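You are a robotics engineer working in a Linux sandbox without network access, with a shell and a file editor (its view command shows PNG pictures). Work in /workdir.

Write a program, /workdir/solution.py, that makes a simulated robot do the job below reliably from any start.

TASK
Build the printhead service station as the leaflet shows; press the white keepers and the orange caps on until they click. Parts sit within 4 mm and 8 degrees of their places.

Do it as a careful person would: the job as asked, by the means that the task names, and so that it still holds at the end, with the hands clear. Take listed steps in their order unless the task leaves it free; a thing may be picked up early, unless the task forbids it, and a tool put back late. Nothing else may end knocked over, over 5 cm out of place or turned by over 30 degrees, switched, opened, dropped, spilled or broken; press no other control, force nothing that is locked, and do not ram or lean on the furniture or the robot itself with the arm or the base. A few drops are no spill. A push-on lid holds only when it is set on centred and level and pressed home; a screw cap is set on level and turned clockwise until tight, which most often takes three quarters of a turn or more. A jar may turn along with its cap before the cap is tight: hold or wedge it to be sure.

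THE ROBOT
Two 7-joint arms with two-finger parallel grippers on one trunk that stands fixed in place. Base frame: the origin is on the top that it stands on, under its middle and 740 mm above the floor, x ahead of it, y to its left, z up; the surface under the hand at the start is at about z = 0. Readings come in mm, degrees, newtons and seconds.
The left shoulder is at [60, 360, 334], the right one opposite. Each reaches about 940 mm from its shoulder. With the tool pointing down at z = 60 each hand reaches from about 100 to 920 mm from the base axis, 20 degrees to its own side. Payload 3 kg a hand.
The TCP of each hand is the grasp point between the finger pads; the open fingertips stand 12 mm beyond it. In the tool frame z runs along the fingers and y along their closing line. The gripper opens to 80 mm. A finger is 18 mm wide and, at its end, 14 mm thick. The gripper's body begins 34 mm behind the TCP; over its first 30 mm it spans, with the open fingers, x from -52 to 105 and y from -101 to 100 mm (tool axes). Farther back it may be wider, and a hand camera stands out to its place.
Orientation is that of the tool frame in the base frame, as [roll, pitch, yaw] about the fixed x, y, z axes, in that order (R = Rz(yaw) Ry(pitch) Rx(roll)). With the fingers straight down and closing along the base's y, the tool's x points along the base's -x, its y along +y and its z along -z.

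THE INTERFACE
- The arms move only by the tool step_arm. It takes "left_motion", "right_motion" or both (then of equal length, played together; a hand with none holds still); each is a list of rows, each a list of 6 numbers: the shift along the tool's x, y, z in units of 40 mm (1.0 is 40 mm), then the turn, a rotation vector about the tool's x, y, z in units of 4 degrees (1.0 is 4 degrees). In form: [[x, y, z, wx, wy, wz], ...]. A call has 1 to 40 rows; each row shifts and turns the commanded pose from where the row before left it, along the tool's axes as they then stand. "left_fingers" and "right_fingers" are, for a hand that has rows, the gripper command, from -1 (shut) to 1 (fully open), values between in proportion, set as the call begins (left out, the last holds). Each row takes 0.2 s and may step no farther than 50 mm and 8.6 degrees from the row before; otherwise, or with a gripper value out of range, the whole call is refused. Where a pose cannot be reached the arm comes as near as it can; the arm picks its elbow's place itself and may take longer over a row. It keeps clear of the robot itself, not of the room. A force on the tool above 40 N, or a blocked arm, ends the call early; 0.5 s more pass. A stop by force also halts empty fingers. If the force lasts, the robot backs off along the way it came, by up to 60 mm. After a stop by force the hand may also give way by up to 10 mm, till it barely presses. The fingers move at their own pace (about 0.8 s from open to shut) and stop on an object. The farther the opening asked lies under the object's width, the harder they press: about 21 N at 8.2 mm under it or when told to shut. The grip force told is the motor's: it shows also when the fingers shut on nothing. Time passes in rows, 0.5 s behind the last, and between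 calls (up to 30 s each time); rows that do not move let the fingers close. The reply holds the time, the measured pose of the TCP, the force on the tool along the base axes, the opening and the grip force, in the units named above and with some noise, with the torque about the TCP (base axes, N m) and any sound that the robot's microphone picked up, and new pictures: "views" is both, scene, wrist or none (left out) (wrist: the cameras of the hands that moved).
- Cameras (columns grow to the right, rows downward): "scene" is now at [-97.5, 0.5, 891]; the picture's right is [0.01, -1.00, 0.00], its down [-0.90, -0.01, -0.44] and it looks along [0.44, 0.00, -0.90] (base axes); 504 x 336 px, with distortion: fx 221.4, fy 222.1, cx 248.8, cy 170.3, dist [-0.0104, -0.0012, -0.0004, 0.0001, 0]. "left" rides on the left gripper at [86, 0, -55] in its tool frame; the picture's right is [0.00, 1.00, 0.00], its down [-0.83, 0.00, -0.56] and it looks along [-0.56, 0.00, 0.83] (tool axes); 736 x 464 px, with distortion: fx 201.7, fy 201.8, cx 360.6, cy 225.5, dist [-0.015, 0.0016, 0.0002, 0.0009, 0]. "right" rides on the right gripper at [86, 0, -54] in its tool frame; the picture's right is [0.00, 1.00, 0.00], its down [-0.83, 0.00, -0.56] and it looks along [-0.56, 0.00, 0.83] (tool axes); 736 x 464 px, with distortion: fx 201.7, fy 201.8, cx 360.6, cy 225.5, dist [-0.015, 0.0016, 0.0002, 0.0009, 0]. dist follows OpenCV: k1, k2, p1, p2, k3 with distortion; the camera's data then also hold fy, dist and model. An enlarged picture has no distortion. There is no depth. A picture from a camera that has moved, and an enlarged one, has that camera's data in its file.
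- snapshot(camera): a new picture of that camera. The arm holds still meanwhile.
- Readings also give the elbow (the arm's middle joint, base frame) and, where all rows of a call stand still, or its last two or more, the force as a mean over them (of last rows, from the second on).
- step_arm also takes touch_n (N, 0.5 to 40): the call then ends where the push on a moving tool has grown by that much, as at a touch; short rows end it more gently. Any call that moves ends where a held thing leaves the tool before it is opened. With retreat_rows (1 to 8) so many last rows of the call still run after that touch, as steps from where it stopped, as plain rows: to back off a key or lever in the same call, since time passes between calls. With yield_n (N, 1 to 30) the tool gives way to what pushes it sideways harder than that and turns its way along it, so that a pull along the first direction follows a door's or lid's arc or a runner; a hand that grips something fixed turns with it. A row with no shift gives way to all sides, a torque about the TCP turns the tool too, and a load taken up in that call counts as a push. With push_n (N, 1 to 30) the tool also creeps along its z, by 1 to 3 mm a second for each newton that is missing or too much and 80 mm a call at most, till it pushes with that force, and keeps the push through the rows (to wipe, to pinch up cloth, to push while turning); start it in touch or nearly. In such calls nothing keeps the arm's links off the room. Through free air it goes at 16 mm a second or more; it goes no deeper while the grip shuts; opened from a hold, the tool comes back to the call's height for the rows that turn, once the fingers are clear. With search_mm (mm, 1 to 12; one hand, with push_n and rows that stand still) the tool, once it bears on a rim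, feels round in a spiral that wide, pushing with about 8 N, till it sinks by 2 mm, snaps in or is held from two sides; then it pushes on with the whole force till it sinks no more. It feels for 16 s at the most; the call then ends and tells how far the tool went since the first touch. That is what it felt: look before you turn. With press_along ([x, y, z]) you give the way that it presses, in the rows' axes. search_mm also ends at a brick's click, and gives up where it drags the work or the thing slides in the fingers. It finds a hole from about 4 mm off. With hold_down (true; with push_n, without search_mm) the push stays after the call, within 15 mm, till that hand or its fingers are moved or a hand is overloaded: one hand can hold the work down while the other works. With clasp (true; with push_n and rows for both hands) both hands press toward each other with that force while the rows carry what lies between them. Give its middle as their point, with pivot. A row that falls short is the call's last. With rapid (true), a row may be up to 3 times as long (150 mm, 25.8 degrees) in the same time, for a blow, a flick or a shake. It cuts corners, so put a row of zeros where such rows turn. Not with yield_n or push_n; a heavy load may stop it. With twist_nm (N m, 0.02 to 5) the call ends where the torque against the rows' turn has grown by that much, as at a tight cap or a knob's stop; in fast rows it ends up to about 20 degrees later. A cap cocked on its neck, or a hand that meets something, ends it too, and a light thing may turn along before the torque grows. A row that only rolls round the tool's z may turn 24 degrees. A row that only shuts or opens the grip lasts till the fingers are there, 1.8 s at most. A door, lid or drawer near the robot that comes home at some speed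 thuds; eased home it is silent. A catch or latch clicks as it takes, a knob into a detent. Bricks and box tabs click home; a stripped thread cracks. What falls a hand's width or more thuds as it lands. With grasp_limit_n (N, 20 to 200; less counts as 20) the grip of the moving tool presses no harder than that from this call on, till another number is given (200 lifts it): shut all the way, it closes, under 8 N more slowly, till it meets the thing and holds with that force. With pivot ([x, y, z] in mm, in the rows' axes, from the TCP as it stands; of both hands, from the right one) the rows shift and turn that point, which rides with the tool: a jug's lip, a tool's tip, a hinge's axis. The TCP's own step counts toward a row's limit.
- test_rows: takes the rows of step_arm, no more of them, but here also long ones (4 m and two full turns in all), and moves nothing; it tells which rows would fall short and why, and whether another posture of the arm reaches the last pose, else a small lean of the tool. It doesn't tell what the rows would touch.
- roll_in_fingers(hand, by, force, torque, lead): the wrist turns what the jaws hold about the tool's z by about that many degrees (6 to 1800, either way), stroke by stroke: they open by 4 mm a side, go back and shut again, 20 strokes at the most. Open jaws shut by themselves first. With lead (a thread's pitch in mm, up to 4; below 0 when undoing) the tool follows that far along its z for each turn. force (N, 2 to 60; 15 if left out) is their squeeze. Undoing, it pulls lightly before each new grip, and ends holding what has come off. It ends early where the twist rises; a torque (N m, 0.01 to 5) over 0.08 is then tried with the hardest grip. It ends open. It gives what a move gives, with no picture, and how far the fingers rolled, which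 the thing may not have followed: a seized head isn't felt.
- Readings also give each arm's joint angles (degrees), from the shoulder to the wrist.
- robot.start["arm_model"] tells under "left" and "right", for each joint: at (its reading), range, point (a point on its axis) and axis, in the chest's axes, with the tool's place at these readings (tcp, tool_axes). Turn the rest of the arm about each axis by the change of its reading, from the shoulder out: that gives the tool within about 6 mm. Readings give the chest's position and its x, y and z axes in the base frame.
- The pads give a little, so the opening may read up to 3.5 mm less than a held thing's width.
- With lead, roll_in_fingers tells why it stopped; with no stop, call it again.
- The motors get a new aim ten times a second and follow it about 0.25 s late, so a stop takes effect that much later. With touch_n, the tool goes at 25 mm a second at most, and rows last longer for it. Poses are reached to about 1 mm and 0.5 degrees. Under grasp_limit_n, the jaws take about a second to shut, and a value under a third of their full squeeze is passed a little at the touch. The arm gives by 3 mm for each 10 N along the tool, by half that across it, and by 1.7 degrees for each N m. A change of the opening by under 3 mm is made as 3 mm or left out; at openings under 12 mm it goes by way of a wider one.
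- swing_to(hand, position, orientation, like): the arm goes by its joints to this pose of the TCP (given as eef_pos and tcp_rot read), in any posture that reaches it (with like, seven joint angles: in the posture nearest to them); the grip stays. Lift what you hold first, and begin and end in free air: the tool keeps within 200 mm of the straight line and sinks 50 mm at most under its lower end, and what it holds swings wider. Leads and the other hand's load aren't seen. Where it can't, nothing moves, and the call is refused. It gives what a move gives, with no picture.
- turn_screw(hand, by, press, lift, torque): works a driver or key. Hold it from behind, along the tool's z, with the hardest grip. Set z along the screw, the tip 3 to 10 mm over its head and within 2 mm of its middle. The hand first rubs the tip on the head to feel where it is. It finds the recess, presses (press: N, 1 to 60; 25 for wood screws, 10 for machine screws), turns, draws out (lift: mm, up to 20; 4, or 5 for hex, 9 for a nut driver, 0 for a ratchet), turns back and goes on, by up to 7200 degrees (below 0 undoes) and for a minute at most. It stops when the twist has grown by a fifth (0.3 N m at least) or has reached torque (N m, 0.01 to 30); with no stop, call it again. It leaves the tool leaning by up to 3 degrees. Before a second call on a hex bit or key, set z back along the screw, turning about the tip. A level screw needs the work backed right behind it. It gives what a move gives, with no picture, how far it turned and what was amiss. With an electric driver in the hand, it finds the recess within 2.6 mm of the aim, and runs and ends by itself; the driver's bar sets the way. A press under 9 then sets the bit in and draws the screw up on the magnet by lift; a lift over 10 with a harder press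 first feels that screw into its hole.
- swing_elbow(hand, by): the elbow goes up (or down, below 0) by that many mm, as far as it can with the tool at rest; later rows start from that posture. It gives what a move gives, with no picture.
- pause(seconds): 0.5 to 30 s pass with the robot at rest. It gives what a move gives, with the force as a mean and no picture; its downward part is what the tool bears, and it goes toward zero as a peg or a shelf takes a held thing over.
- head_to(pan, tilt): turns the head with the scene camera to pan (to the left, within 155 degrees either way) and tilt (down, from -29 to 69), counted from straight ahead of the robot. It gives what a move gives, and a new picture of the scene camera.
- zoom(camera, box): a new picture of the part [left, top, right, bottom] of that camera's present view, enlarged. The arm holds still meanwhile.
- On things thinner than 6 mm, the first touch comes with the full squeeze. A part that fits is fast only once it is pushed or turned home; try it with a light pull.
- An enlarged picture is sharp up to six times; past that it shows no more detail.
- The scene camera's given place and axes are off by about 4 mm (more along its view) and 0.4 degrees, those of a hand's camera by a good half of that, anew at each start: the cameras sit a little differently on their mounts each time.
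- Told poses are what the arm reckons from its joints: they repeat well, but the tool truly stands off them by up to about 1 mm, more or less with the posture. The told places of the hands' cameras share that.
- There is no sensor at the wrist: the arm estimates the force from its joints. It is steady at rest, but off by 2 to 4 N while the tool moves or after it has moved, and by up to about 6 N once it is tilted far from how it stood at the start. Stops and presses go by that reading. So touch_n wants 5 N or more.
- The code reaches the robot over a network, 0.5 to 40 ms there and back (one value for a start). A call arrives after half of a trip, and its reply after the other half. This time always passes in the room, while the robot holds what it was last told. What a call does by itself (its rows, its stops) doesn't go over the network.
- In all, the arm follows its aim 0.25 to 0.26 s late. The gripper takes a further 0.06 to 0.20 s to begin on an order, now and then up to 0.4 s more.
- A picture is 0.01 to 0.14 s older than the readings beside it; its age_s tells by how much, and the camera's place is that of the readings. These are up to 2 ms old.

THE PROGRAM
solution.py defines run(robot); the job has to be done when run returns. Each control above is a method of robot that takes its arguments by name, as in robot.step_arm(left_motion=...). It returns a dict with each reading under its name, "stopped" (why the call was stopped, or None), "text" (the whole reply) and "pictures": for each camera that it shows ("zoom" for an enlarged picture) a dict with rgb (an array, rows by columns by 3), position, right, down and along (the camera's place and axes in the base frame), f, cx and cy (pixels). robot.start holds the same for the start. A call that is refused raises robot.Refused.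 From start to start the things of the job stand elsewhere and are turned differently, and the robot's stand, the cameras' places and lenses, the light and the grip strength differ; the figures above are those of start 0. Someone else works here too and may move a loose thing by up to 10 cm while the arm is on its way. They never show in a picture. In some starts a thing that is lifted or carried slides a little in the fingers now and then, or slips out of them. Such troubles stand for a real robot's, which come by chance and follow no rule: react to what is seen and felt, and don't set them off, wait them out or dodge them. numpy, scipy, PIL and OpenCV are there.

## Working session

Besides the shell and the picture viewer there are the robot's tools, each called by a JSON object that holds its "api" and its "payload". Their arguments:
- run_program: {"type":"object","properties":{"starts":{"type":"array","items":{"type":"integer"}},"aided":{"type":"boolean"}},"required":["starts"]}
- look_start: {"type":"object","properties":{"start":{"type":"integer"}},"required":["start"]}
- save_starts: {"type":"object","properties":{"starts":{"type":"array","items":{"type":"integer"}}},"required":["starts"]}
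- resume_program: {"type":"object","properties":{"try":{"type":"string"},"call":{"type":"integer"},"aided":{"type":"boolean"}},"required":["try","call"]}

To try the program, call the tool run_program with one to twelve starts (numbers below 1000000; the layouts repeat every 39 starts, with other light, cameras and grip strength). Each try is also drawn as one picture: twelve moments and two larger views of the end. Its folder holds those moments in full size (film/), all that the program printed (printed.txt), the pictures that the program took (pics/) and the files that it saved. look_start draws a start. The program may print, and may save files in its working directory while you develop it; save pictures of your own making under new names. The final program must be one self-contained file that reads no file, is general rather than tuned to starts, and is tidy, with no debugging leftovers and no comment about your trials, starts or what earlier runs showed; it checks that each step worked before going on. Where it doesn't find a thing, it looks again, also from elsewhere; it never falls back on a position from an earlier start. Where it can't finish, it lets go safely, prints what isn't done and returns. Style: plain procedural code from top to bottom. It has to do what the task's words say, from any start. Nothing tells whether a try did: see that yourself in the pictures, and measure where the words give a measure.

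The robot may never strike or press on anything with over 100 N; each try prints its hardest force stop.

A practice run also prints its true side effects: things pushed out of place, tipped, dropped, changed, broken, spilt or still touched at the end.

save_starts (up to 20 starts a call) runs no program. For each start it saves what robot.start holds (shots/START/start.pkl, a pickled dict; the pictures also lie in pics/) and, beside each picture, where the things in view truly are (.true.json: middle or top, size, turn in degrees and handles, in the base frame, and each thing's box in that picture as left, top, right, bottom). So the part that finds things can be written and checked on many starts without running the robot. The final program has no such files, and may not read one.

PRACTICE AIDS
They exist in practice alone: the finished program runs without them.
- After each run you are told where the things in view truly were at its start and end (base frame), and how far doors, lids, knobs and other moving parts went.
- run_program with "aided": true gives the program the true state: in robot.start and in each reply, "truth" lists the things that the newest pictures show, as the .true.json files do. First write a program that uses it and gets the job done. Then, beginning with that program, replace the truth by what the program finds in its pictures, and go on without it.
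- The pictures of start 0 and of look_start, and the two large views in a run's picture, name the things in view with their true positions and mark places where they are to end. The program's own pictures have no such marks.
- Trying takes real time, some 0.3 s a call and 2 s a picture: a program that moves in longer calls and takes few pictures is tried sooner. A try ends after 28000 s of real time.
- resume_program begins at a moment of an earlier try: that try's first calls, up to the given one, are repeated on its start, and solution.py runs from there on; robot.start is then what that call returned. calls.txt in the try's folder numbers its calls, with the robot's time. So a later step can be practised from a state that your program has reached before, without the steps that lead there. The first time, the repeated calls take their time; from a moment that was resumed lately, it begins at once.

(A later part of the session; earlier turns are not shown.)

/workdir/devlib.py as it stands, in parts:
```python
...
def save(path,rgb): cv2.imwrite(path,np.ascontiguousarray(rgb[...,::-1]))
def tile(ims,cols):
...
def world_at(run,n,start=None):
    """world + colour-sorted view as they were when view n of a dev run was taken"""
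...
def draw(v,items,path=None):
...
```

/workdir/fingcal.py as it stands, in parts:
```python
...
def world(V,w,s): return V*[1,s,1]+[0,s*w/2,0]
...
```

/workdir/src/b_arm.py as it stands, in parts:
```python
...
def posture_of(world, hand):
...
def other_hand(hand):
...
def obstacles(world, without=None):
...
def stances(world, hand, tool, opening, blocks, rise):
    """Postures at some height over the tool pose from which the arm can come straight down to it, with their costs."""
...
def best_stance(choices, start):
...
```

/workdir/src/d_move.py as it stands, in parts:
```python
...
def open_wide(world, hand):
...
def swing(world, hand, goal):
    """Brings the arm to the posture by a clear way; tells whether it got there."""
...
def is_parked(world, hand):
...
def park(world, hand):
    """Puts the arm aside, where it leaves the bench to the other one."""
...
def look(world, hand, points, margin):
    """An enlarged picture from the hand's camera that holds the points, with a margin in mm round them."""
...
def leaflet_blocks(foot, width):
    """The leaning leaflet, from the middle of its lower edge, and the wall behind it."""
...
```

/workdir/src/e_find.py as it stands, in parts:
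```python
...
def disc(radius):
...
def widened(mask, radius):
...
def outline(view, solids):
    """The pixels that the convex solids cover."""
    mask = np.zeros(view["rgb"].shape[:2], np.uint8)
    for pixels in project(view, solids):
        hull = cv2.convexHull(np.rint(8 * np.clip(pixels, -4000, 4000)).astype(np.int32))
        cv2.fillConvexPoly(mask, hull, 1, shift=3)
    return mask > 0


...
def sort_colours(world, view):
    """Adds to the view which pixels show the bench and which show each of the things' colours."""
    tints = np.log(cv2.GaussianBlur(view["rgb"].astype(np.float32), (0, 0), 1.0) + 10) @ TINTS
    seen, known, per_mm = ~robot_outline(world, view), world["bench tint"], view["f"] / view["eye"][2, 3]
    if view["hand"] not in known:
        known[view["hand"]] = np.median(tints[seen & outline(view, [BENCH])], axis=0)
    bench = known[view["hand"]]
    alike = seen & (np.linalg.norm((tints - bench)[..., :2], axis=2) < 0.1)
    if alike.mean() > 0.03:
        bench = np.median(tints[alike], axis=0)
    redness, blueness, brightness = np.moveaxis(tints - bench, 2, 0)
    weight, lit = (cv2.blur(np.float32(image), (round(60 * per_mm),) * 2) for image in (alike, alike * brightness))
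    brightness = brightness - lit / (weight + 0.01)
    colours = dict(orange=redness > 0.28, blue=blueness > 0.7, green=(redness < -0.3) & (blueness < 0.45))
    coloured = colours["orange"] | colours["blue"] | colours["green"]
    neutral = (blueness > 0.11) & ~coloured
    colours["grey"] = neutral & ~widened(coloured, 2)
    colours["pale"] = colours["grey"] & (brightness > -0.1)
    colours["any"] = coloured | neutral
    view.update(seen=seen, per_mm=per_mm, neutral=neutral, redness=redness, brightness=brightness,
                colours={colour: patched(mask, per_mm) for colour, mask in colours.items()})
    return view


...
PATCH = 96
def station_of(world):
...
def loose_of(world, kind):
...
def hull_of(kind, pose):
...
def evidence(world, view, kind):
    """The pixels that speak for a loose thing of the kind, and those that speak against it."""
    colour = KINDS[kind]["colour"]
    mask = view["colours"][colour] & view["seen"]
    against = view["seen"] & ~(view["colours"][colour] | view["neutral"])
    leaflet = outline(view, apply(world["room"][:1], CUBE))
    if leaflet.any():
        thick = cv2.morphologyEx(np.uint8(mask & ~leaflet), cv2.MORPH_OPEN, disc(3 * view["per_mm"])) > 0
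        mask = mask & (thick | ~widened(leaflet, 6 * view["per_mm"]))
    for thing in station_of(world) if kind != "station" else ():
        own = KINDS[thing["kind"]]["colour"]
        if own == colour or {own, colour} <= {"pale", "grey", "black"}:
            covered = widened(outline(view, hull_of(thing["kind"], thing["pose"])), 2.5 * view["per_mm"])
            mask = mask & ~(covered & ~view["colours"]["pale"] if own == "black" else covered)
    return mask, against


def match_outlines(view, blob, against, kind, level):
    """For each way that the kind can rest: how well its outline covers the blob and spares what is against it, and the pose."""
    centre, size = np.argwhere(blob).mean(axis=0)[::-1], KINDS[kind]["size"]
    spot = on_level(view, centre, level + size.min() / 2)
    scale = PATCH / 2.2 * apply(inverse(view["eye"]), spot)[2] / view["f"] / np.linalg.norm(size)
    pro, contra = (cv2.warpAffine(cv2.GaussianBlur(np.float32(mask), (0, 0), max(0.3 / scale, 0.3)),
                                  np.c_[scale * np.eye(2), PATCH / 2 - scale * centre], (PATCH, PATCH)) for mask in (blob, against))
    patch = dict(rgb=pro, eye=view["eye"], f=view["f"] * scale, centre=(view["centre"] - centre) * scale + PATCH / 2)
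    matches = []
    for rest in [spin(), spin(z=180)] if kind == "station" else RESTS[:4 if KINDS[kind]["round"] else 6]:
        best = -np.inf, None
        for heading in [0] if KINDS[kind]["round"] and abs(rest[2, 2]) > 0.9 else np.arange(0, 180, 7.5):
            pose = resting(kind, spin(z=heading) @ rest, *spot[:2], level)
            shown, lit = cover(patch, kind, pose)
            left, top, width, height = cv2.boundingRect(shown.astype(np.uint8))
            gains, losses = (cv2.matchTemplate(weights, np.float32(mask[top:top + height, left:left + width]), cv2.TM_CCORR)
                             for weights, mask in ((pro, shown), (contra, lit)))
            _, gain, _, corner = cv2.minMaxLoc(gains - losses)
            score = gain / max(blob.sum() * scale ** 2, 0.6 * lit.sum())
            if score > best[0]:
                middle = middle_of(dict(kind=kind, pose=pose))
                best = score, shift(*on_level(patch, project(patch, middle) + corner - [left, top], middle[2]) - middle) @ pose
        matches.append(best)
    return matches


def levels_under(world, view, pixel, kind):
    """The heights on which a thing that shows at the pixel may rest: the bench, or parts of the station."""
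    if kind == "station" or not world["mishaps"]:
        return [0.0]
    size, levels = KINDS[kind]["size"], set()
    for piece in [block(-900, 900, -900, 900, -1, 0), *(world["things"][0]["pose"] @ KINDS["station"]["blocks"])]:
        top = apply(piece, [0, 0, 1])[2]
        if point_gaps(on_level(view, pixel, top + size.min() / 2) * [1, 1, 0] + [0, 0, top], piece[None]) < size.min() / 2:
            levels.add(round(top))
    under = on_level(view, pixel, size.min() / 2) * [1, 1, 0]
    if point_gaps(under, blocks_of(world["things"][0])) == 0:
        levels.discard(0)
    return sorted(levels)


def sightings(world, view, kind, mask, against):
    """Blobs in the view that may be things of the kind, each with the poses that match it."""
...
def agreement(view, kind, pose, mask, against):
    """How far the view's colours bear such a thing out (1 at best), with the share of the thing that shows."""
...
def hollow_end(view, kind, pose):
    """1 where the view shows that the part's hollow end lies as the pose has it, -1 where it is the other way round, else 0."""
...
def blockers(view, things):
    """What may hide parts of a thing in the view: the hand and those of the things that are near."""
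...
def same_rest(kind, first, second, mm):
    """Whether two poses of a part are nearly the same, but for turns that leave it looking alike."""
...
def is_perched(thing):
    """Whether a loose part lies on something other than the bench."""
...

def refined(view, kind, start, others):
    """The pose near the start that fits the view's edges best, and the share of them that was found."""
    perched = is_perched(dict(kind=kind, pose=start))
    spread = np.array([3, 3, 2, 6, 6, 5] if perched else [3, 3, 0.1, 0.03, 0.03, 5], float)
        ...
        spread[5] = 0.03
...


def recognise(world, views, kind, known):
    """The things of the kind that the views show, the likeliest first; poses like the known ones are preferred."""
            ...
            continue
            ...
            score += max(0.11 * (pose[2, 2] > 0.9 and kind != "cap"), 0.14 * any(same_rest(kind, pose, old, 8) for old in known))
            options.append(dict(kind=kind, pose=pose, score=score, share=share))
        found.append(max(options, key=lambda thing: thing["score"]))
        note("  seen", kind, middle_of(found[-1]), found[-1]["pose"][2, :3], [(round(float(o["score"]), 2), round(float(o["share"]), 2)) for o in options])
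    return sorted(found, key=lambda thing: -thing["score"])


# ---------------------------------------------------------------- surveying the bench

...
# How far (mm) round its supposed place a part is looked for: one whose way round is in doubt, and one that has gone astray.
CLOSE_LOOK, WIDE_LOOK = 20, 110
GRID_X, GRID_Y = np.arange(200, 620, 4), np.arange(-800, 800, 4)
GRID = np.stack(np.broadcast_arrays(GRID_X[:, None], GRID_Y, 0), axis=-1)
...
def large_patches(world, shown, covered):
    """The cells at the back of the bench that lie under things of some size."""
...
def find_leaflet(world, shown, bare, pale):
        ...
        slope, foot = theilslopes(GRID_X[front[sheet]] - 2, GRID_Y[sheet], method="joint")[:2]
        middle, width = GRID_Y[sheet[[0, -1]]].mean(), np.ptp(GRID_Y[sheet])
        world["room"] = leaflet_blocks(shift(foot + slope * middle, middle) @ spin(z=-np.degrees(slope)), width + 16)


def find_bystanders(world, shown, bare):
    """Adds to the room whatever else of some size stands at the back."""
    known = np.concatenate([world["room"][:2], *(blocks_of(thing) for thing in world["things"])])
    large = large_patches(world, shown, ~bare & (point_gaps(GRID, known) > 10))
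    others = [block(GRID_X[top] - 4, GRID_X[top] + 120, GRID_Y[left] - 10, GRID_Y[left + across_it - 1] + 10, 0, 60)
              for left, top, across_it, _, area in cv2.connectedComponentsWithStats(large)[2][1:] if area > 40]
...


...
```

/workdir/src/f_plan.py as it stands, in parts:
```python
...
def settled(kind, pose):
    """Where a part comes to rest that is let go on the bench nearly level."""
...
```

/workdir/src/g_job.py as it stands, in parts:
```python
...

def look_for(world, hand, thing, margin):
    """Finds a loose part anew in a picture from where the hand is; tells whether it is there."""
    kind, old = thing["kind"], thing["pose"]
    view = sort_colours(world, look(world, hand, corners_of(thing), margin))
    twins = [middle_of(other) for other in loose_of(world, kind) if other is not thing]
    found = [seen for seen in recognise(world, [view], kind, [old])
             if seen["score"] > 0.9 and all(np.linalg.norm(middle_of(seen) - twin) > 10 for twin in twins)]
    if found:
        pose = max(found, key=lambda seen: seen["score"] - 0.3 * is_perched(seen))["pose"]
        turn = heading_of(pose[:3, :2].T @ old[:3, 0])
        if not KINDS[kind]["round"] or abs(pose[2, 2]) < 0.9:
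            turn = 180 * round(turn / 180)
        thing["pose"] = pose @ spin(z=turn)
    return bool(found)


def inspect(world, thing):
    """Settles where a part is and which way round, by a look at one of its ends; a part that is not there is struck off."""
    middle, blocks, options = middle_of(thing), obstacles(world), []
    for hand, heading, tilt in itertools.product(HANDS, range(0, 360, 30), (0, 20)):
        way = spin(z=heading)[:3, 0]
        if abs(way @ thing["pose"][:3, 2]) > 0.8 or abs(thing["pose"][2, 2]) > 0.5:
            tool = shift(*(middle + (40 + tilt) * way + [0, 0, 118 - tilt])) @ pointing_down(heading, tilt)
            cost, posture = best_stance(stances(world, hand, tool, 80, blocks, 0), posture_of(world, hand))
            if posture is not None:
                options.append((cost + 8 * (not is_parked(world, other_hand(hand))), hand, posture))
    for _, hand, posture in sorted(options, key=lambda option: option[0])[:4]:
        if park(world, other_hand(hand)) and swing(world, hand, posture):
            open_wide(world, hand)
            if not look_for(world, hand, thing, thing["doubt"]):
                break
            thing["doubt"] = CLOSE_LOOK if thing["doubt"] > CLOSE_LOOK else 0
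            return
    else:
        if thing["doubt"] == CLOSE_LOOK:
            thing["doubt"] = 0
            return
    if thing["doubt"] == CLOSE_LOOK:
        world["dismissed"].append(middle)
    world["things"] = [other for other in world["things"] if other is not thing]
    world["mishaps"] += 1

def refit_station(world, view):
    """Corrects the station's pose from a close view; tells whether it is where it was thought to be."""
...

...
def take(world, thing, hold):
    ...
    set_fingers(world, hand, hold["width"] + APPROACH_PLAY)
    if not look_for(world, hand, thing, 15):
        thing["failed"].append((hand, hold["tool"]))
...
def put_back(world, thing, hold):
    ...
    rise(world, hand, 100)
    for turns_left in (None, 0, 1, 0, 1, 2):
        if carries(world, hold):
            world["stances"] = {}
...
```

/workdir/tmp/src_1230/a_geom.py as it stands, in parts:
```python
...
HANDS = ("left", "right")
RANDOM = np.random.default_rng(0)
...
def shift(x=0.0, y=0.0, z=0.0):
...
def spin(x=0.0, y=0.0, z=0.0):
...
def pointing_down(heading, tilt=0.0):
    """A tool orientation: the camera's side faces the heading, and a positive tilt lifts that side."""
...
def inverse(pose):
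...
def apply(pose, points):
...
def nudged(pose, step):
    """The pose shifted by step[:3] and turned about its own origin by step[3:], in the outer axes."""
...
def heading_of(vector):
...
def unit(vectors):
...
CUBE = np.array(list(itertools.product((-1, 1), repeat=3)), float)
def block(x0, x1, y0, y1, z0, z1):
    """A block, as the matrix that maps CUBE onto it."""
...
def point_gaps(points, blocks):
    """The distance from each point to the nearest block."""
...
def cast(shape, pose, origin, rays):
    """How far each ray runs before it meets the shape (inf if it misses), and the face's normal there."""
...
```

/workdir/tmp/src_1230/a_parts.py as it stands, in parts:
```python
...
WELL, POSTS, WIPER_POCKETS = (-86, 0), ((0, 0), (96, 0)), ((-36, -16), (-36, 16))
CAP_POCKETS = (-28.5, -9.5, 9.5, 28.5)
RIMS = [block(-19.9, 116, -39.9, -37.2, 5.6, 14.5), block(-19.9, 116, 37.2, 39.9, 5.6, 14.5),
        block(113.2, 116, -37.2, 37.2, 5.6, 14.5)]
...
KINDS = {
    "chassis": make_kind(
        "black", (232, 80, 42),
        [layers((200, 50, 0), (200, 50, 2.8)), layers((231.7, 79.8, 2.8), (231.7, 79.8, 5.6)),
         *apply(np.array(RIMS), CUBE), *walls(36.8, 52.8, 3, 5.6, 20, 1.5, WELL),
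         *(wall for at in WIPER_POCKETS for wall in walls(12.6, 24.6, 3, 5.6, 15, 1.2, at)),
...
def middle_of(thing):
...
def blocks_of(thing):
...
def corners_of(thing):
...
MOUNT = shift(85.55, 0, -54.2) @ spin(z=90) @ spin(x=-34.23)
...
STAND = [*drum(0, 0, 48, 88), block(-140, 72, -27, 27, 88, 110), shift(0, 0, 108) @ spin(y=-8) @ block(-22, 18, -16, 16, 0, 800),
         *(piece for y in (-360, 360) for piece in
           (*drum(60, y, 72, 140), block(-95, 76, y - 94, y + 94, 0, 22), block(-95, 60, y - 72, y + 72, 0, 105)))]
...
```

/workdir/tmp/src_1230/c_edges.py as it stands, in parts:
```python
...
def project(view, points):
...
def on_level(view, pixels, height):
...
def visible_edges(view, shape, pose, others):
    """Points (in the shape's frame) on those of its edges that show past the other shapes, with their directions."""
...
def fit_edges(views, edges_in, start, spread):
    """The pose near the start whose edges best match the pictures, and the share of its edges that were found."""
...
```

View /workdir/tmp/a.png

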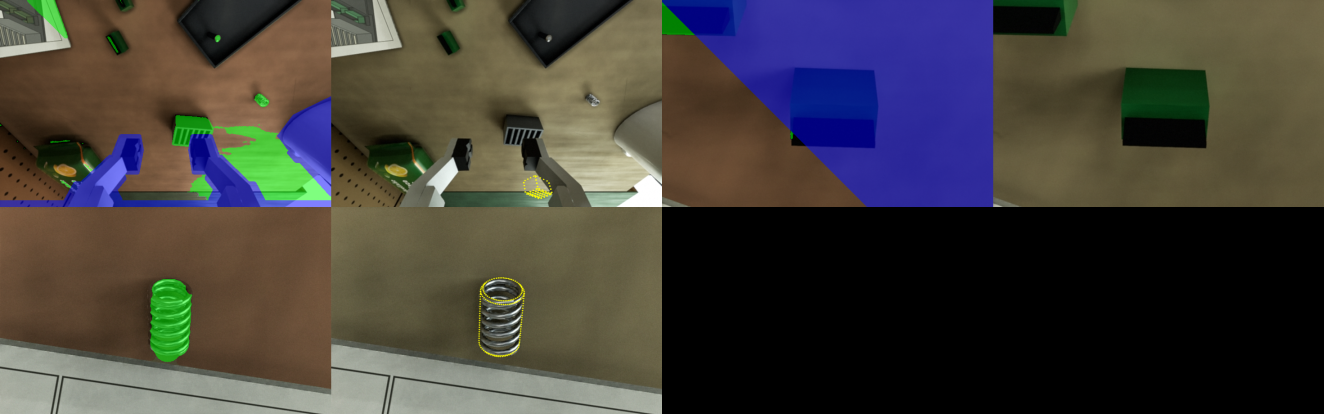

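```bash
cd /workdir; python3 - <<'EOF'
def sub(path, old, new, count=1):
    s=open(path).read(); assert s.count(old)>=1, (path, old[:60]); open(path,'w').write(s.replace(old,new,count))
e='src/e_find.py'
sub(e,'''    for pixels in project(view, solids):
        hull = cv2.convexHull(np.rint(8 * np.clip(pixels, -4000, 4000)).astype(np.int32))
        cv2.fillConvexPoly(mask, hull, 1, shift=3)
    return mask > 0
''','''    for corners in apply(inverse(view["eye"]), solids):
        ahead, behind = corners[corners[:, 2] > 10], corners[corners[:, 2] <= 10, None]
        if len(ahead):
            cuts = ahead + (behind - ahead) * (ahead[:, 2:] - 10) / (ahead[:, 2:] - behind[..., 2:])
            corners = np.r_[ahead, cuts.reshape(-1, 3)]
            pixels = view["f"] * corners[:, :2] / corners[:, 2:] + view["centre"]
            cv2.fillConvexPoly(mask, cv2.convexHull(np.rint(8 * pixels).astype(np.int32)), 1, shift=3)
    return mask > 0
''')
sub(e,'''            mask = mask & ~(covered & ~view["colours"]["pale"] if own == "black" else covered)
''','''            if own == "black":
                tips = widened(outline(view, apply(thing["pose"] @ POST_TIPS, CUBE)), 2.5 * view["per_mm"])
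                covered = tips | covered & ~view["colours"]["pale"]
            mask = mask & ~covered
''')
sub('src/a_parts.py','''RIMS = [''','''POST_TIPS = np.array([block(x - 3, x + 3, -3, 3, 39, 42) for x, _ in POSTS])
RIMS = [''')
sub(e,'''        if point_gaps(on_level(view, pixel, top + size.min() / 2) * [1, 1, 0] + [0, 0, top], piece[None]) < size.min() / 2:
            levels.add(round(top))
''','''        spot = on_level(view, pixel, top + size.min() / 2) - [0, 0, size.min() / 2]
        if np.linalg.norm(piece[:3, :2]) > 5 and point_gaps(spot, piece[None]) < size.min() / 2:
            levels.add(round(top))
''')
sub(e,'''def refined(view, kind, start, others):''','''def misfit(world, kind, pose):
    """By how many mm a part that lies so would hang above the station and the bench, or reach into them."""
    corners = corners_of(dict(kind=kind, pose=pose))
    grid = np.mgrid[tuple(slice(low - 3, high + 3, 1.5) for low, high in zip(corners.min(axis=0)[:2], corners.max(axis=0)))]
    points, heights = np.c_[grid.reshape(2, -1).T, np.zeros(grid[0].size)], []
    for shape, place, far in ((KINDS[kind]["shape"], pose, -2e4), (KINDS["station"]["shape"], world["things"][0]["pose"], 2e4)):
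        origin = np.r_[points.mean(axis=0)[:2], far]
        heights.append((far - np.sign(far) * cast(shape, place, origin, unit(points - origin))[0]).reshape(grid[0].shape))
    underside, ground = np.minimum(heights[0], 999), np.maximum(heights[1], 0)
    return max((cv2.erode(underside, disc(1)) - ground).min(), (ground - cv2.dilate(underside, disc(1))).max(), 0)


def refined(view, kind, start, others):''')
sub(e,'''            options.append(dict(kind=kind, pose=pose, score=score, share=share))
        found.append(max(options, key=lambda thing: thing["score"]))
''','''            if kind != "station" and world["mishaps"]:
                score -= 0.06 * np.clip(misfit(world, kind, pose) - 1.5, 0, 8)
            options.append(dict(kind=kind, pose=pose, score=score, share=share))
        found.append(max(options, key=lambda thing: thing["score"] + 0.6 * thing["share"] * (blob["view"]["per_mm"] > 2.5)))
''')
sub(e,'''    known = np.concatenate([world["room"][:2], *(blocks_of(thing) for thing in world["things"])])
    large = large_patches(world, shown, ~bare & (point_gaps(GRID, known) > 10))
''','''    known = np.concatenate([STAND, *(blocks_of(thing) for thing in world["things"])])
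    beside_leaflet = np.abs(apply(inverse(world["room"][0]), GRID)[..., 1]) > 1.15
    large = large_patches(world, shown, ~bare & beside_leaflet & (point_gaps(GRID, known) > 10))
''')
sub(e,'''        middle, width = GRID_Y[sheet[[0, -1]]].mean(), np.ptp(GRID_Y[sheet])
        world["room"] = leaflet_blocks(shift(foot + slope * middle, middle) @ spin(z=-np.degrees(slope)), width + 16)''','''        middle, width = GRID_Y[sheet[[0, -1]]].mean(), LEAFLET_WIDTH + abs(LEAFLET_WIDTH - np.ptp(GRID_Y[sheet])) + 4
        world["room"] = leaflet_blocks(shift(foot + slope * middle, middle) @ spin(z=-np.degrees(slope)), width)''')
sub(e,'GRID_X, GRID_Y =','LEAFLET_WIDTH = 420\nGRID_X, GRID_Y =')
g='src/g_job.py'
s=open(g).read()
a=s.index('def look_for('); b=s.index('def refit_station(')
s=s[:a]+'''def look_for(world, hand, thing, margin):
    """Finds a loose part anew in a picture from where the hand is; tells whether it is there."""
    kind, old = thing["kind"], thing["pose"]
    view = sort_colours(world, look(world, hand, corners_of(thing), margin))
    twins = [middle_of(other) for other in loose_of(world, kind) if other is not thing and other["doubt"] < WIDE_LOOK]
    found = [seen for seen in recognise(world, [view], kind, [old])
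             if seen["score"] > 0.9 + 0.001 * np.linalg.norm(middle_of(seen) - middle_of(thing))
             and all(np.linalg.norm(middle_of(seen) - twin) > 10 for twin in twins)]
    if found:
        pose = max(found, key=lambda seen: seen["score"] - 0.3 * is_perched(seen))["pose"]
        turn = heading_of(pose[:3, :2].T @ old[:3, 0])
        if not KINDS[kind]["round"] or abs(pose[2, 2]) < 0.9:
            turn = 180 * round(turn / 180)
        thing["pose"] = pose @ spin(z=turn)
    return bool(found)


def vantage_points(world, thing):
    """Postures from which a hand's camera sees the part, the handiest first; a lying part is seen from one of its ends."""
    middle, blocks, options = middle_of(thing), obstacles(world), []
    for hand, heading, tilt in itertools.product(HANDS, range(0, 360, 30), (0, 20)):
        way = spin(z=heading)[:3, 0]
        tool = shift(*(middle + (40 + tilt) * way + [0, 0, 118 - tilt])) @ pointing_down(heading, tilt)
        cost, posture = best_stance(stances(world, hand, tool, 80, blocks, 0), posture_of(world, hand))
        if posture is not None:
            sideways = abs(way @ thing["pose"][:3, 2]) < 0.8 and abs(thing["pose"][2, 2]) < 0.5
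            hidden = point_gaps(np.linspace(middle, apply(tool, MOUNT[:3, 3]), 40), obstacles(world, thing)).min() < 3
            options.append((cost + 8 * (not is_parked(world, other_hand(hand))) + 100 * sideways + 150 * hidden, hand, posture, way))
    return [option[1:] for option in sorted(options, key=lambda option: option[0])]


def inspect(world, thing):
    """Settles where a part is and which way round; a part that is not seen from three sides is struck off."""
    middle, looked = middle_of(thing), []
    for hand, posture, way in vantage_points(world, thing):
        if len(looked) < 3 and all(way @ other < 0.4 for other in looked) and park(world, other_hand(hand)) and swing(world, hand, posture):
            open_wide(world, hand)
            if look_for(world, hand, thing, thing["doubt"]):
                thing["doubt"] = CLOSE_LOOK if thing["doubt"] > CLOSE_LOOK else 0
                return
            looked.append(way)
    if not looked and thing["doubt"] == CLOSE_LOOK:
        thing["doubt"] = 0
        return
    if thing["doubt"] == CLOSE_LOOK:
        world["dismissed"].append(middle)
    world["things"] = [other for other in world["things"] if other is not thing]
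    world["mishaps"] += 1


'''+s[b:]
s=s.replace('''    for turns_left in (None, 0, 1, 0, 1, 2):
''','''    for turns_left in (None, 0, 1, 0, 1, 2)[is_perched(dict(thing, pose=hold["tool"] @ hold["grip"])):]:
''')
open(g,'w').write(s)
EOF
python3 tmp/dbg.py 019_start8 18 hood 019_start8 40 wiper 019_start12 70 spring 2>&1 | cut -c1-200; grep -A3 "INSPECT pad\|PLAN pad" runs/019_start15/log.txt | grep view | tr '\n' ' '; grep -A3 "INSPECT spring\|PLAN spring" runs/019_start15/log.txt | grep view | tr '\n' ' '
```

```text
  seen hood [261.1  609.16  17.  ] [-0. -0.  1.] [(0.97, 0.4), (0.83, 0.35), (0.7, 0.31), (0.67, 0.26), (0.66, 0.38), (0.66, 0.34)]
  seen wiper [444.76 197.1   15.5 ] [-0.  0.  1.] [(1.28, 0.74), (0.9, 0.46), (1.27, 0.73)]
  seen wiper [430.29 150.46  15.5 ] [-0. -0.  1.] [(0.84, 0.76), (0.37, 0.62), (0.47, 0.76), (0.17, 0.25), (0.45, 0.72), (0.51, 0.71), (0.84, 0.76)]
  seen spring [ 493.67 -112.42    6.  ] [-1.  0. -0.] [(1.39, 0.68), (1.25, 0.68), (1.26, 0.58), (1.16, 0.59), (1.39, 0.68)]
    view 13     view 14     view 23     view 24     view 26     view 27     view 39     view 40     view 41     view 42     view 54     view 63     view 72     view 73     view 74     view 75     view 76     view 85     view 94     view 95     view 96     view 97     view 98     view 99 
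```

```bash
cd /workdir; python3 tmp/dbg.py 019_start15 14 pad 019_start15 23 pad 019_start15 24 pad 019_start15 40 spring 019_start15 72 spring 019_start15 73 spring 019_start15 74 spring 019_start15 75 spring 2>&1 | cut -c1-200
```

```text
  seen pad [279.04 121.36  45.8 ] [-0.05 -1.   -0.03] [(-0.01, 0.48), (0.24, 0.58), (-0.04, 0.5), (0.1, 0.57), (0.5, 0.54), (0.6, 0.52), (0.21, 0.66), (0.08, 0.66), (-0.04, 0.49)]
  seen pad [285.66  90.58  35.46] [ 0.01 -0.08  1.  ] [(0.79, 0.38), (0.68, 0.38), (1.24, 0.36), (1.09, 0.37), (0.92, 0.56), (0.93, 0.58), (0.77, 0.42), (0.99, 0.41), (0.91, 0.27), (0.79, 0.22), (0.72
  seen pad [289.65  99.15  22.85] [-0.05  0.    1.  ] [(1.29, 0.35), (1.09, 0.28), (0.88, 0.33), (0.71, 0.42), (1.03, 0.53), (0.66, 0.38), (0.73, 0.22), (0.58, 0.44), (0.49, 0.32), (0.25, 0.3), (1.23,
  seen spring [ 325.93 -134.58   10.  ] [-0.  0.  1.] [(1.41, 0.75), (1.27, 0.76), (1.02, 0.71), (1.2, 0.74), (1.28, 0.73)]
  seen spring [308.01  28.64  16.7 ] [ 0.03 -0.11  0.99] [(0.66, 0.24), (0.6, 0.13), (0.96, 0.33), (0.96, 0.33), (0.7, 0.27), (0.58, 0.27), (1.0, 0.36), (0.88, 0.33)]
  seen spring [311.08 -67.93  18.08] [ 0.16  0.11 -0.98] [(0.57, 0.46), (0.39, 0.57), (0.81, 0.53), (0.79, 0.49), (0.81, 0.5), (0.7, 0.5), (0.85, 0.5), (0.91, 0.55)]
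  seen spring [329.07  14.45  24.05] [0.05 0.   1.  ] [(0.45, 0.11), (0.42, 0.13), (0.22, 0.07), (0.26, 0.07), (0.75, 0.18), (0.63, 0.16), (0.64, 0.1), (0.54, 0.1)]
  seen spring [302.18 -68.23  11.94] [ 1.    0.01 -0.01] [(0.68, 0.33), (0.68, 0.33), (0.24, 0.26), (0.26, 0.3), (0.54, 0.35), (0.35, 0.34), (0.21, 0.24), (0.11, 0.3), (0.52, 0.5)]
  seen spring [309.66 -69.47  15.64] [0.03 0.03 1.  ] [(1.17, 0.77), (1.03, 0.76), (1.08, 0.77), (1.03, 0.73), (1.41, 0.69), (1.27, 0.7), (1.3, 0.72), (1.31, 0.74), (1.11, 0.76)]
  seen spring [297.42 -12.16  15.72] [ 0.04 -0.02  1.  ] [(0.66, 0.13), (0.55, 0.13), (0.96, 0.18), (0.85, 0.17), (0.58, 0.13), (0.57, 0.13), (0.87, 0.18), (0.87, 0.18)]
  seen spring [309.52 -69.24  16.51] [0.01 0.02 1.  ] [(1.27, 0.62), (1.22, 0.67), (1.1, 0.71), (1.09, 0.71), (1.38, 0.63), (1.28, 0.63), (1.16, 0.64), (1.02, 0.64), (1.14, 0.62)]
  seen spring [320.28 -93.74  23.22] [ 0.02 -0.06  1.  ] [(0.7, 0.22), (0.64, 0.16), (0.56, 0.06), (0.6, 0.05), (0.8, 0.17), (0.64, 0.16)]
```

View /workdir/tmp/a.png

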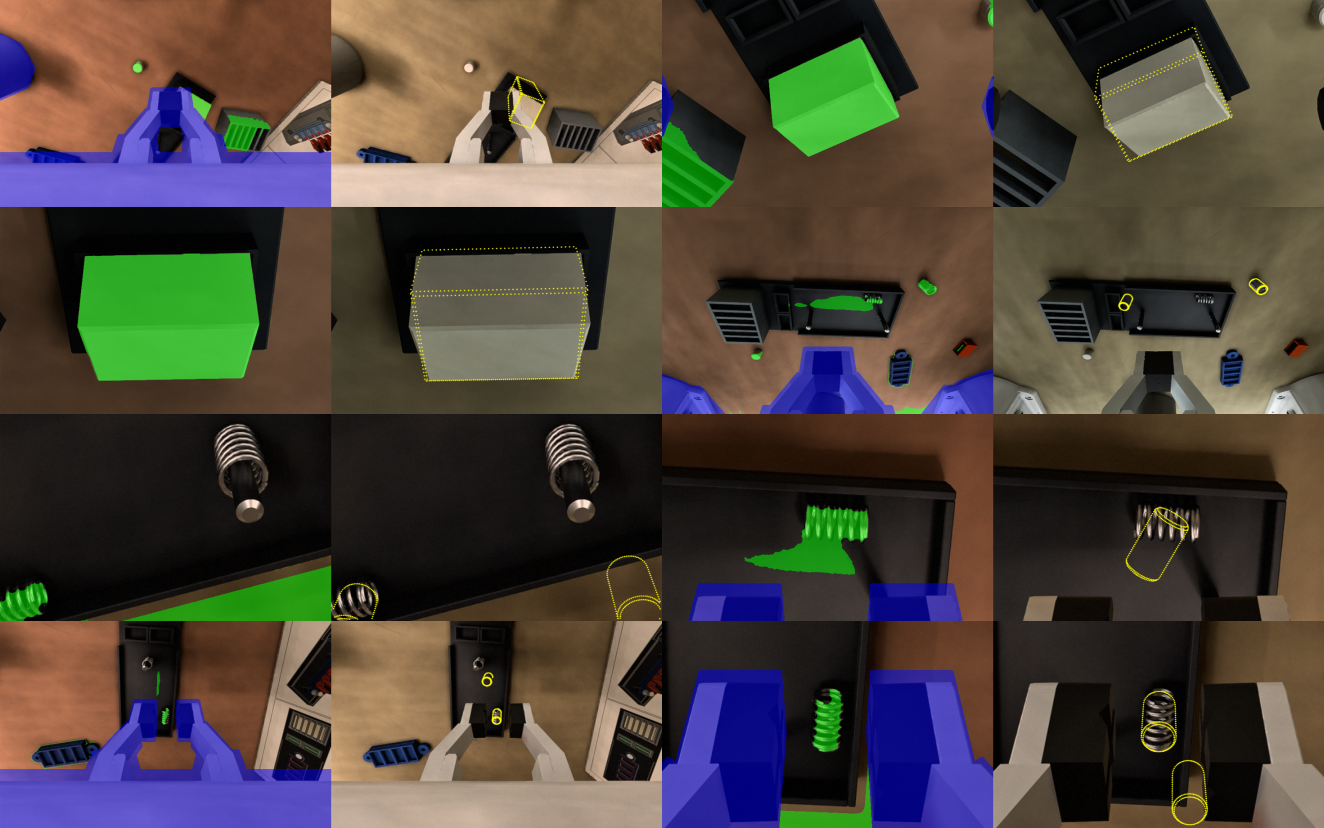

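```bash
cd /workdir; python3 - <<'EOF'
def sub(path, old, new, count=1):
    s=open(path).read(); assert s.count(old)>=1, (path, old[:60]); open(path,'w').write(s.replace(old,new,count))
e='src/e_find.py'
s=open(e).read()
a=s.index('def misfit('); b=s.index('# ---------------------------------------------------------------- surveying')
s=s[:a]+'''def slanted(views, proofs, kind, start):
    """The pose near the start, at any slant, whose outlines best cover the kind's colour in all the views."""
    middle = middle_of(dict(kind=kind, pose=start))
    weights = [1.2 * mask - 0.2 * view["seen"] - 0.6 * against for view, (mask, against) in zip(views, proofs)]
    patches = [cut_out(view, middle, kind, image) for view, image in zip(views, weights)]
    best, centred = (-np.inf, start), shift(z=KINDS[kind]["size"][2] / 2)
    for size in np.r_[0, np.geomspace(1, 0.12, 500)]:
        step = size * RANDOM.normal(0, [4, 4, 4, 20, 20, 20]) * (RANDOM.random(6) < 0.5)
        pose = nudged(best[1] @ centred, step) @ inverse(centred)
        gain = sum(patch["rgb"][outline(patch, hull_of(kind, pose))].sum() for patch in patches)
        best = max(best, (gain, pose), key=lambda option: option[0])
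    return best[1]


def refined(views, others, kind, start):
    """The pose near the start that fits the views' edges best, and the share of them that was found."""
    perched = is_perched(dict(kind=kind, pose=start))
    spread = np.array([2, 2, 2, 5, 5, 5] if perched else [3, 3, 0.1, 0.03, 0.03, 5], float)
    if KINDS[kind]["round"] and abs(start[2, 2]) > 0.9:
        spread[5] = 0.03
    pose, share = fit_edges(views, lambda view, pose: visible_edges(view, KINDS[kind]["shape"], pose, others[id(view)]), start, spread)
    return (pose if perched else settled(kind, pose)), share


def likelihood(world, views, proofs, kind, pose, known):
    """How well the views' colours bear the pose out, with a little extra for a likely rest and for a known pose."""
    scores, weights = np.transpose([agreement(view, kind, pose, *proof) for view, proof in zip(views, proofs)])
    likely = kind != "cap" and pose[2, 2] > (-0.7 if world["mishaps"] else 0.9)
    wrong_way = sum(hollow_end(view, kind, pose) for view in views) < 0
    return scores @ weights / (weights.sum() + 0.15) - 0.3 * wrong_way + 0.11 * likely + 0.12 * any(same_rest(kind, pose, old, 8) for old in known)


def recognise(world, views, kind, known):
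    """The things of the kind that the views show, the likeliest first; poses like the known ones are preferred."""
    proofs, found, size = [evidence(world, view, kind) for view in views], [], KINDS[kind]["size"].max()
    others = {id(view): blockers(view, station_of(world) if kind != "station" else []) for view in views}
    blobs = [blob for view, proof in zip(views, proofs) for blob in sightings(world, view, kind, *proof)]
    for blob in sorted(blobs, key=lambda blob: -blob["score"]):
        if any(np.linalg.norm(middle_of(blob) - middle_of(thing)) < 0.5 * size for thing in found):
            continue
        starts, options = blob["poses"] + [old for old in known if np.linalg.norm(old[:3, 3] - blob["pose"][:3, 3]) < size], []
        close = blob["view"]["per_mm"] > 2.5
        if close and len(views) > 1 and point_gaps(middle_of(blob) * [1, 1, 0], blocks_of(world["things"][0])) < size / 2:
            starts += [slanted(views, proofs, kind, start) for start in starts]
        for start in starts:
            pose, share = refined(views if close else [blob["view"]], others, kind, start)
            options.append(dict(kind=kind, pose=pose, share=share, score=likelihood(world, views, proofs, kind, pose, known) + 0.6 * share))
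        found.append(max(options, key=lambda thing: thing["score"] + 0.6 * close * thing["share"]))
        note("  seen", kind, middle_of(found[-1]), found[-1]["pose"][2, :3], round(found[-1]["score"], 2), round(found[-1]["share"], 2), "|", [(round(float(o["score"]), 2), round(float(o["share"]), 2)) for o in options])
    return sorted(found, key=lambda thing: -thing["score"])


'''+s[b:]
a=s.index('def match_outlines('); b=s.index('    matches = []\n    for rest in')
s=s[:a]+'''def cut_out(view, spot, kind, image):
    """A small view of the image round the spot, about twice as wide as a thing of the kind."""
    centre = project(view, spot)
    scale = PATCH / 2.2 * apply(inverse(view["eye"]), spot)[2] / view["f"] / np.linalg.norm(KINDS[kind]["size"])
    small = cv2.warpAffine(cv2.GaussianBlur(np.float32(image), (0, 0), max(0.3 / scale, 0.3)),
                           np.c_[scale * np.eye(2), PATCH / 2 - scale * centre], (PATCH, PATCH))
    return dict(rgb=small, eye=view["eye"], f=view["f"] * scale, centre=(view["centre"] - centre) * scale + PATCH / 2)


def match_outlines(view, blob, against, kind, level):
    """For each way that the kind can rest: how well its outline covers the blob and spares what is against it, and the pose."""
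    spot = on_level(view, np.argwhere(blob).mean(axis=0)[::-1], level + KINDS[kind]["size"].min() / 2)
    patch, contra = cut_out(view, spot, kind, blob), cut_out(view, spot, kind, against)["rgb"]
    pro, area = patch["rgb"], blob.sum() * (patch["f"] / view["f"]) ** 2
'''+s[b:]
s=s.replace('score = gain / max(blob.sum() * scale ** 2, 0.6 * lit.sum())','score = gain / max(area, 0.6 * lit.sum())')
s=s.replace('''    alike = seen & (np.linalg.norm((tints - bench)[..., :2], axis=2) < 0.1)
''','''    alike = seen & (np.linalg.norm((tints - bench)[..., :2], axis=2) < 0.1) & (tints[..., 2] > bench[2] - 0.8)
''')
open(e,'w').write(s)
g='src/g_job.py'
sub(g,'''def look_for(world, hand, thing, margin):
    """Finds a loose part anew in a picture from where the hand is; tells whether it is there."""
    kind, old = thing["kind"], thing["pose"]
    view = sort_colours(world, look(world, hand, corners_of(thing), margin))
''','''def view_of(world, hand, thing, margin):
    return sort_colours(world, look(world, hand, corners_of(thing), margin))


def find_again(world, thing, views):
    """Finds a loose part anew in the views; tells whether it is there."""
    kind, old, astray = thing["kind"], thing["pose"], thing["doubt"] == WIDE_LOOK
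''')
sub(g,'''recognise(world, [view], kind, [old])
             if seen["score"] > 0.9 + 0.001''','''recognise(world, views, kind, [] if astray else [old])
             if seen["score"] > 0.9 - 0.2 * is_perched(seen) + 0.001''')
sub(g,'''    middle, looked = middle_of(thing), []
    for hand, posture, way in vantage_points(world, thing):
        if len(looked) < 3 and all(way @ other < 0.4 for other in looked) and park(world, other_hand(hand)) and swing(world, hand, posture):
            open_wide(world, hand)
            if look_for(world, hand, thing, thing["doubt"]):
                thing["doubt"] = CLOSE_LOOK if thing["doubt"] > CLOSE_LOOK else 0
                return
            looked.append(way)
    if not looked and thing["doubt"] == CLOSE_LOOK:
        thing["doubt"] = 0
        return
    if thing["doubt"] == CLOSE_LOOK:
        world["dismissed"].append(middle)
''','''    middle, views, ways, found = middle_of(thing), [], [], False
    for hand, posture, way in vantage_points(world, thing):
        if all(way @ other < 0.4 for other in ways) and park(world, other_hand(hand)) and swing(world, hand, posture):
            open_wide(world, hand)
            views, ways = views + [view_of(world, hand, thing, thing["doubt"])], ways + [way]
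            wanted = 1 if thing["doubt"] == WIDE_LOOK else 3 if is_perched(thing) else 1 + KINDS[thing["kind"]]["round"]
            found = len(views) >= wanted and find_again(world, thing, views)
            if len(views) == 3 or found and (thing["doubt"] == WIDE_LOOK or not is_perched(thing)):
                break
    else:
        found = find_again(world, thing, views) if views else thing["doubt"] == CLOSE_LOOK
    if found:
        thing["doubt"] = CLOSE_LOOK if thing["doubt"] == WIDE_LOOK else 0
        return
    if thing["doubt"] == CLOSE_LOOK:
        world["dismissed"].append(middle)
''')
sub(g,'if not look_for(world, hand, thing, 15):','if not is_perched(thing) and not find_again(world, thing, [view_of(world, hand, thing, 15)]):')
sub(e,'CLOSE_LOOK, WIDE_LOOK = 20, 110','CLOSE_LOOK, WIDE_LOOK = 30, 110')
EOF
cat > tmp/dbg.py <<'EOF'
exec(open('/workdir/devlib.py').read())
def note(*a): print(*a)
def dbg(run,ns,kind,mis=1,use_known=False):
    V=[]
    for n in ns: w,v=world_at(run,n); w['mishaps']=mis; V.append(sort_colours(w,v))
    t0=time.time(); f=recognise(w,V,kind,[t['pose'] for t in w['things'] if t['kind']==kind and t['seat'] is None and use_known]); out=[]
    print('  %.0fs truth'%(time.time()-t0),[(t['name'],t.get('middle'),{k:x for k,x in t.items() if k not in('name','middle','size','box','boxes')}) for t in (v['truth'] or []) if kind in t['name'].split()[-1]])
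    for v in V:
        m,ag=evidence(w,v,kind); im=draw(v,[(kind,t['pose'],(255,255,0)) for t in f[:1]])
        im[m&~(cv2.erode(np.uint8(m),disc(2))>0)]=(0,255,0); out.append(cv2.resize(im,None,fx=0.45,fy=0.45,interpolation=cv2.INTER_AREA))
    return out+[out[0]*0]*(-len(out)%3)
if __name__=='__main__':
    a=sys.argv[1:]; save('tmp/a.png',tile(sum([dbg('runs/'+r,[int(x) for x in n.split(',')],k) for r,n,k in zip(a[::3],a[1::3],a[2::3])],[]),3))
EOF
python3 tmp/dbg.py 019_start15 23,24 pad 019_start15 73,75 spring 019_start15 40 spring 2>&1 | cut -c1-260
```

```text
  seen pad [289.78  99.66  25.73] [-0.42 -0.    0.91] 1.23 0.83 | [(1.3, 0.31), (1.2, 0.32), (1.05, 0.33), (1.11, 0.3), (1.19, 0.47), (1.25, 0.51), (0.7, 0.32), (0.67, 0.3), (0.54, 0.16), (0.67, 0.15), (1.23, 0.83), (1.12, 0.8), (1.23, 0.83), (0.81, 0.32), (1.
  8s truth [('waste ink pad', None, {'centre': [290.0, 99.0, 26.0], 'yaw': 87.0, 'tilt': 25, 'foot_top_z': [6.0, 46.0]})]
  seen spring [309.36 -70.86  10.25] [ 0.89 -0.45 -0.07] 1.38 0.56 | [(1.26, 0.5), (1.08, 0.48), (1.3, 0.52), (1.32, 0.54), (1.39, 0.54), (1.38, 0.56), (1.2, 0.5), (1.39, 0.55)]
  seen spring [319.03 -95.11  23.78] [-0.04 -0.03  1.  ] 0.98 0.22 | [(0.41, 0.17), (0.36, 0.15), (0.44, 0.04), (0.31, 0.06), (0.98, 0.22), (0.85, 0.23), (0.82, 0.24), (0.85, 0.25), (0.59, 0.06), (0.55, 0.05), (0.8, 0.23), (0.86, 0.26)]
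  8s truth [('sled spring', None, {'centre': [287.0, 11.0, 16.0], 'yaw': 57.0, 'tilt': 0, 'foot_top_z': [6.0, 26.0]}), ('sled spring', None, {'centre': [309.0, -71.0, 12.0], 'yaw': 176.0, 'tilt': 90, 'foot_top_z': [4.0, 20.0]})]
  seen spring [ 325.96 -134.56   10.  ] [-0.  0.  1.] 1.39 0.76 | [(1.39, 0.76), (1.23, 0.74), (1.13, 0.71), (1.33, 0.75)]
  seen spring [304.78 -49.02  12.05] [ 1. -0. -0.] 0.83 0.14 | [(0.82, 0.14), (0.83, 0.14), (0.79, 0.1), (0.79, 0.11), (0.73, 0.21), (0.62, 0.05), (0.74, 0.23), (0.63, 0.23)]
  1s truth [('sled spring', None, {'centre': [325.0, -135.0, 10.0], 'yaw': 82.0, 'tilt': 0, 'foot_top_z': [0.0, 20.0]}), ('sled spring', None, {'centre': [309.0, -71.0, 12.0], 'yaw': 176.0, 'tilt': 90, 'foot_top_z': [4.0, 20.0]})]
```

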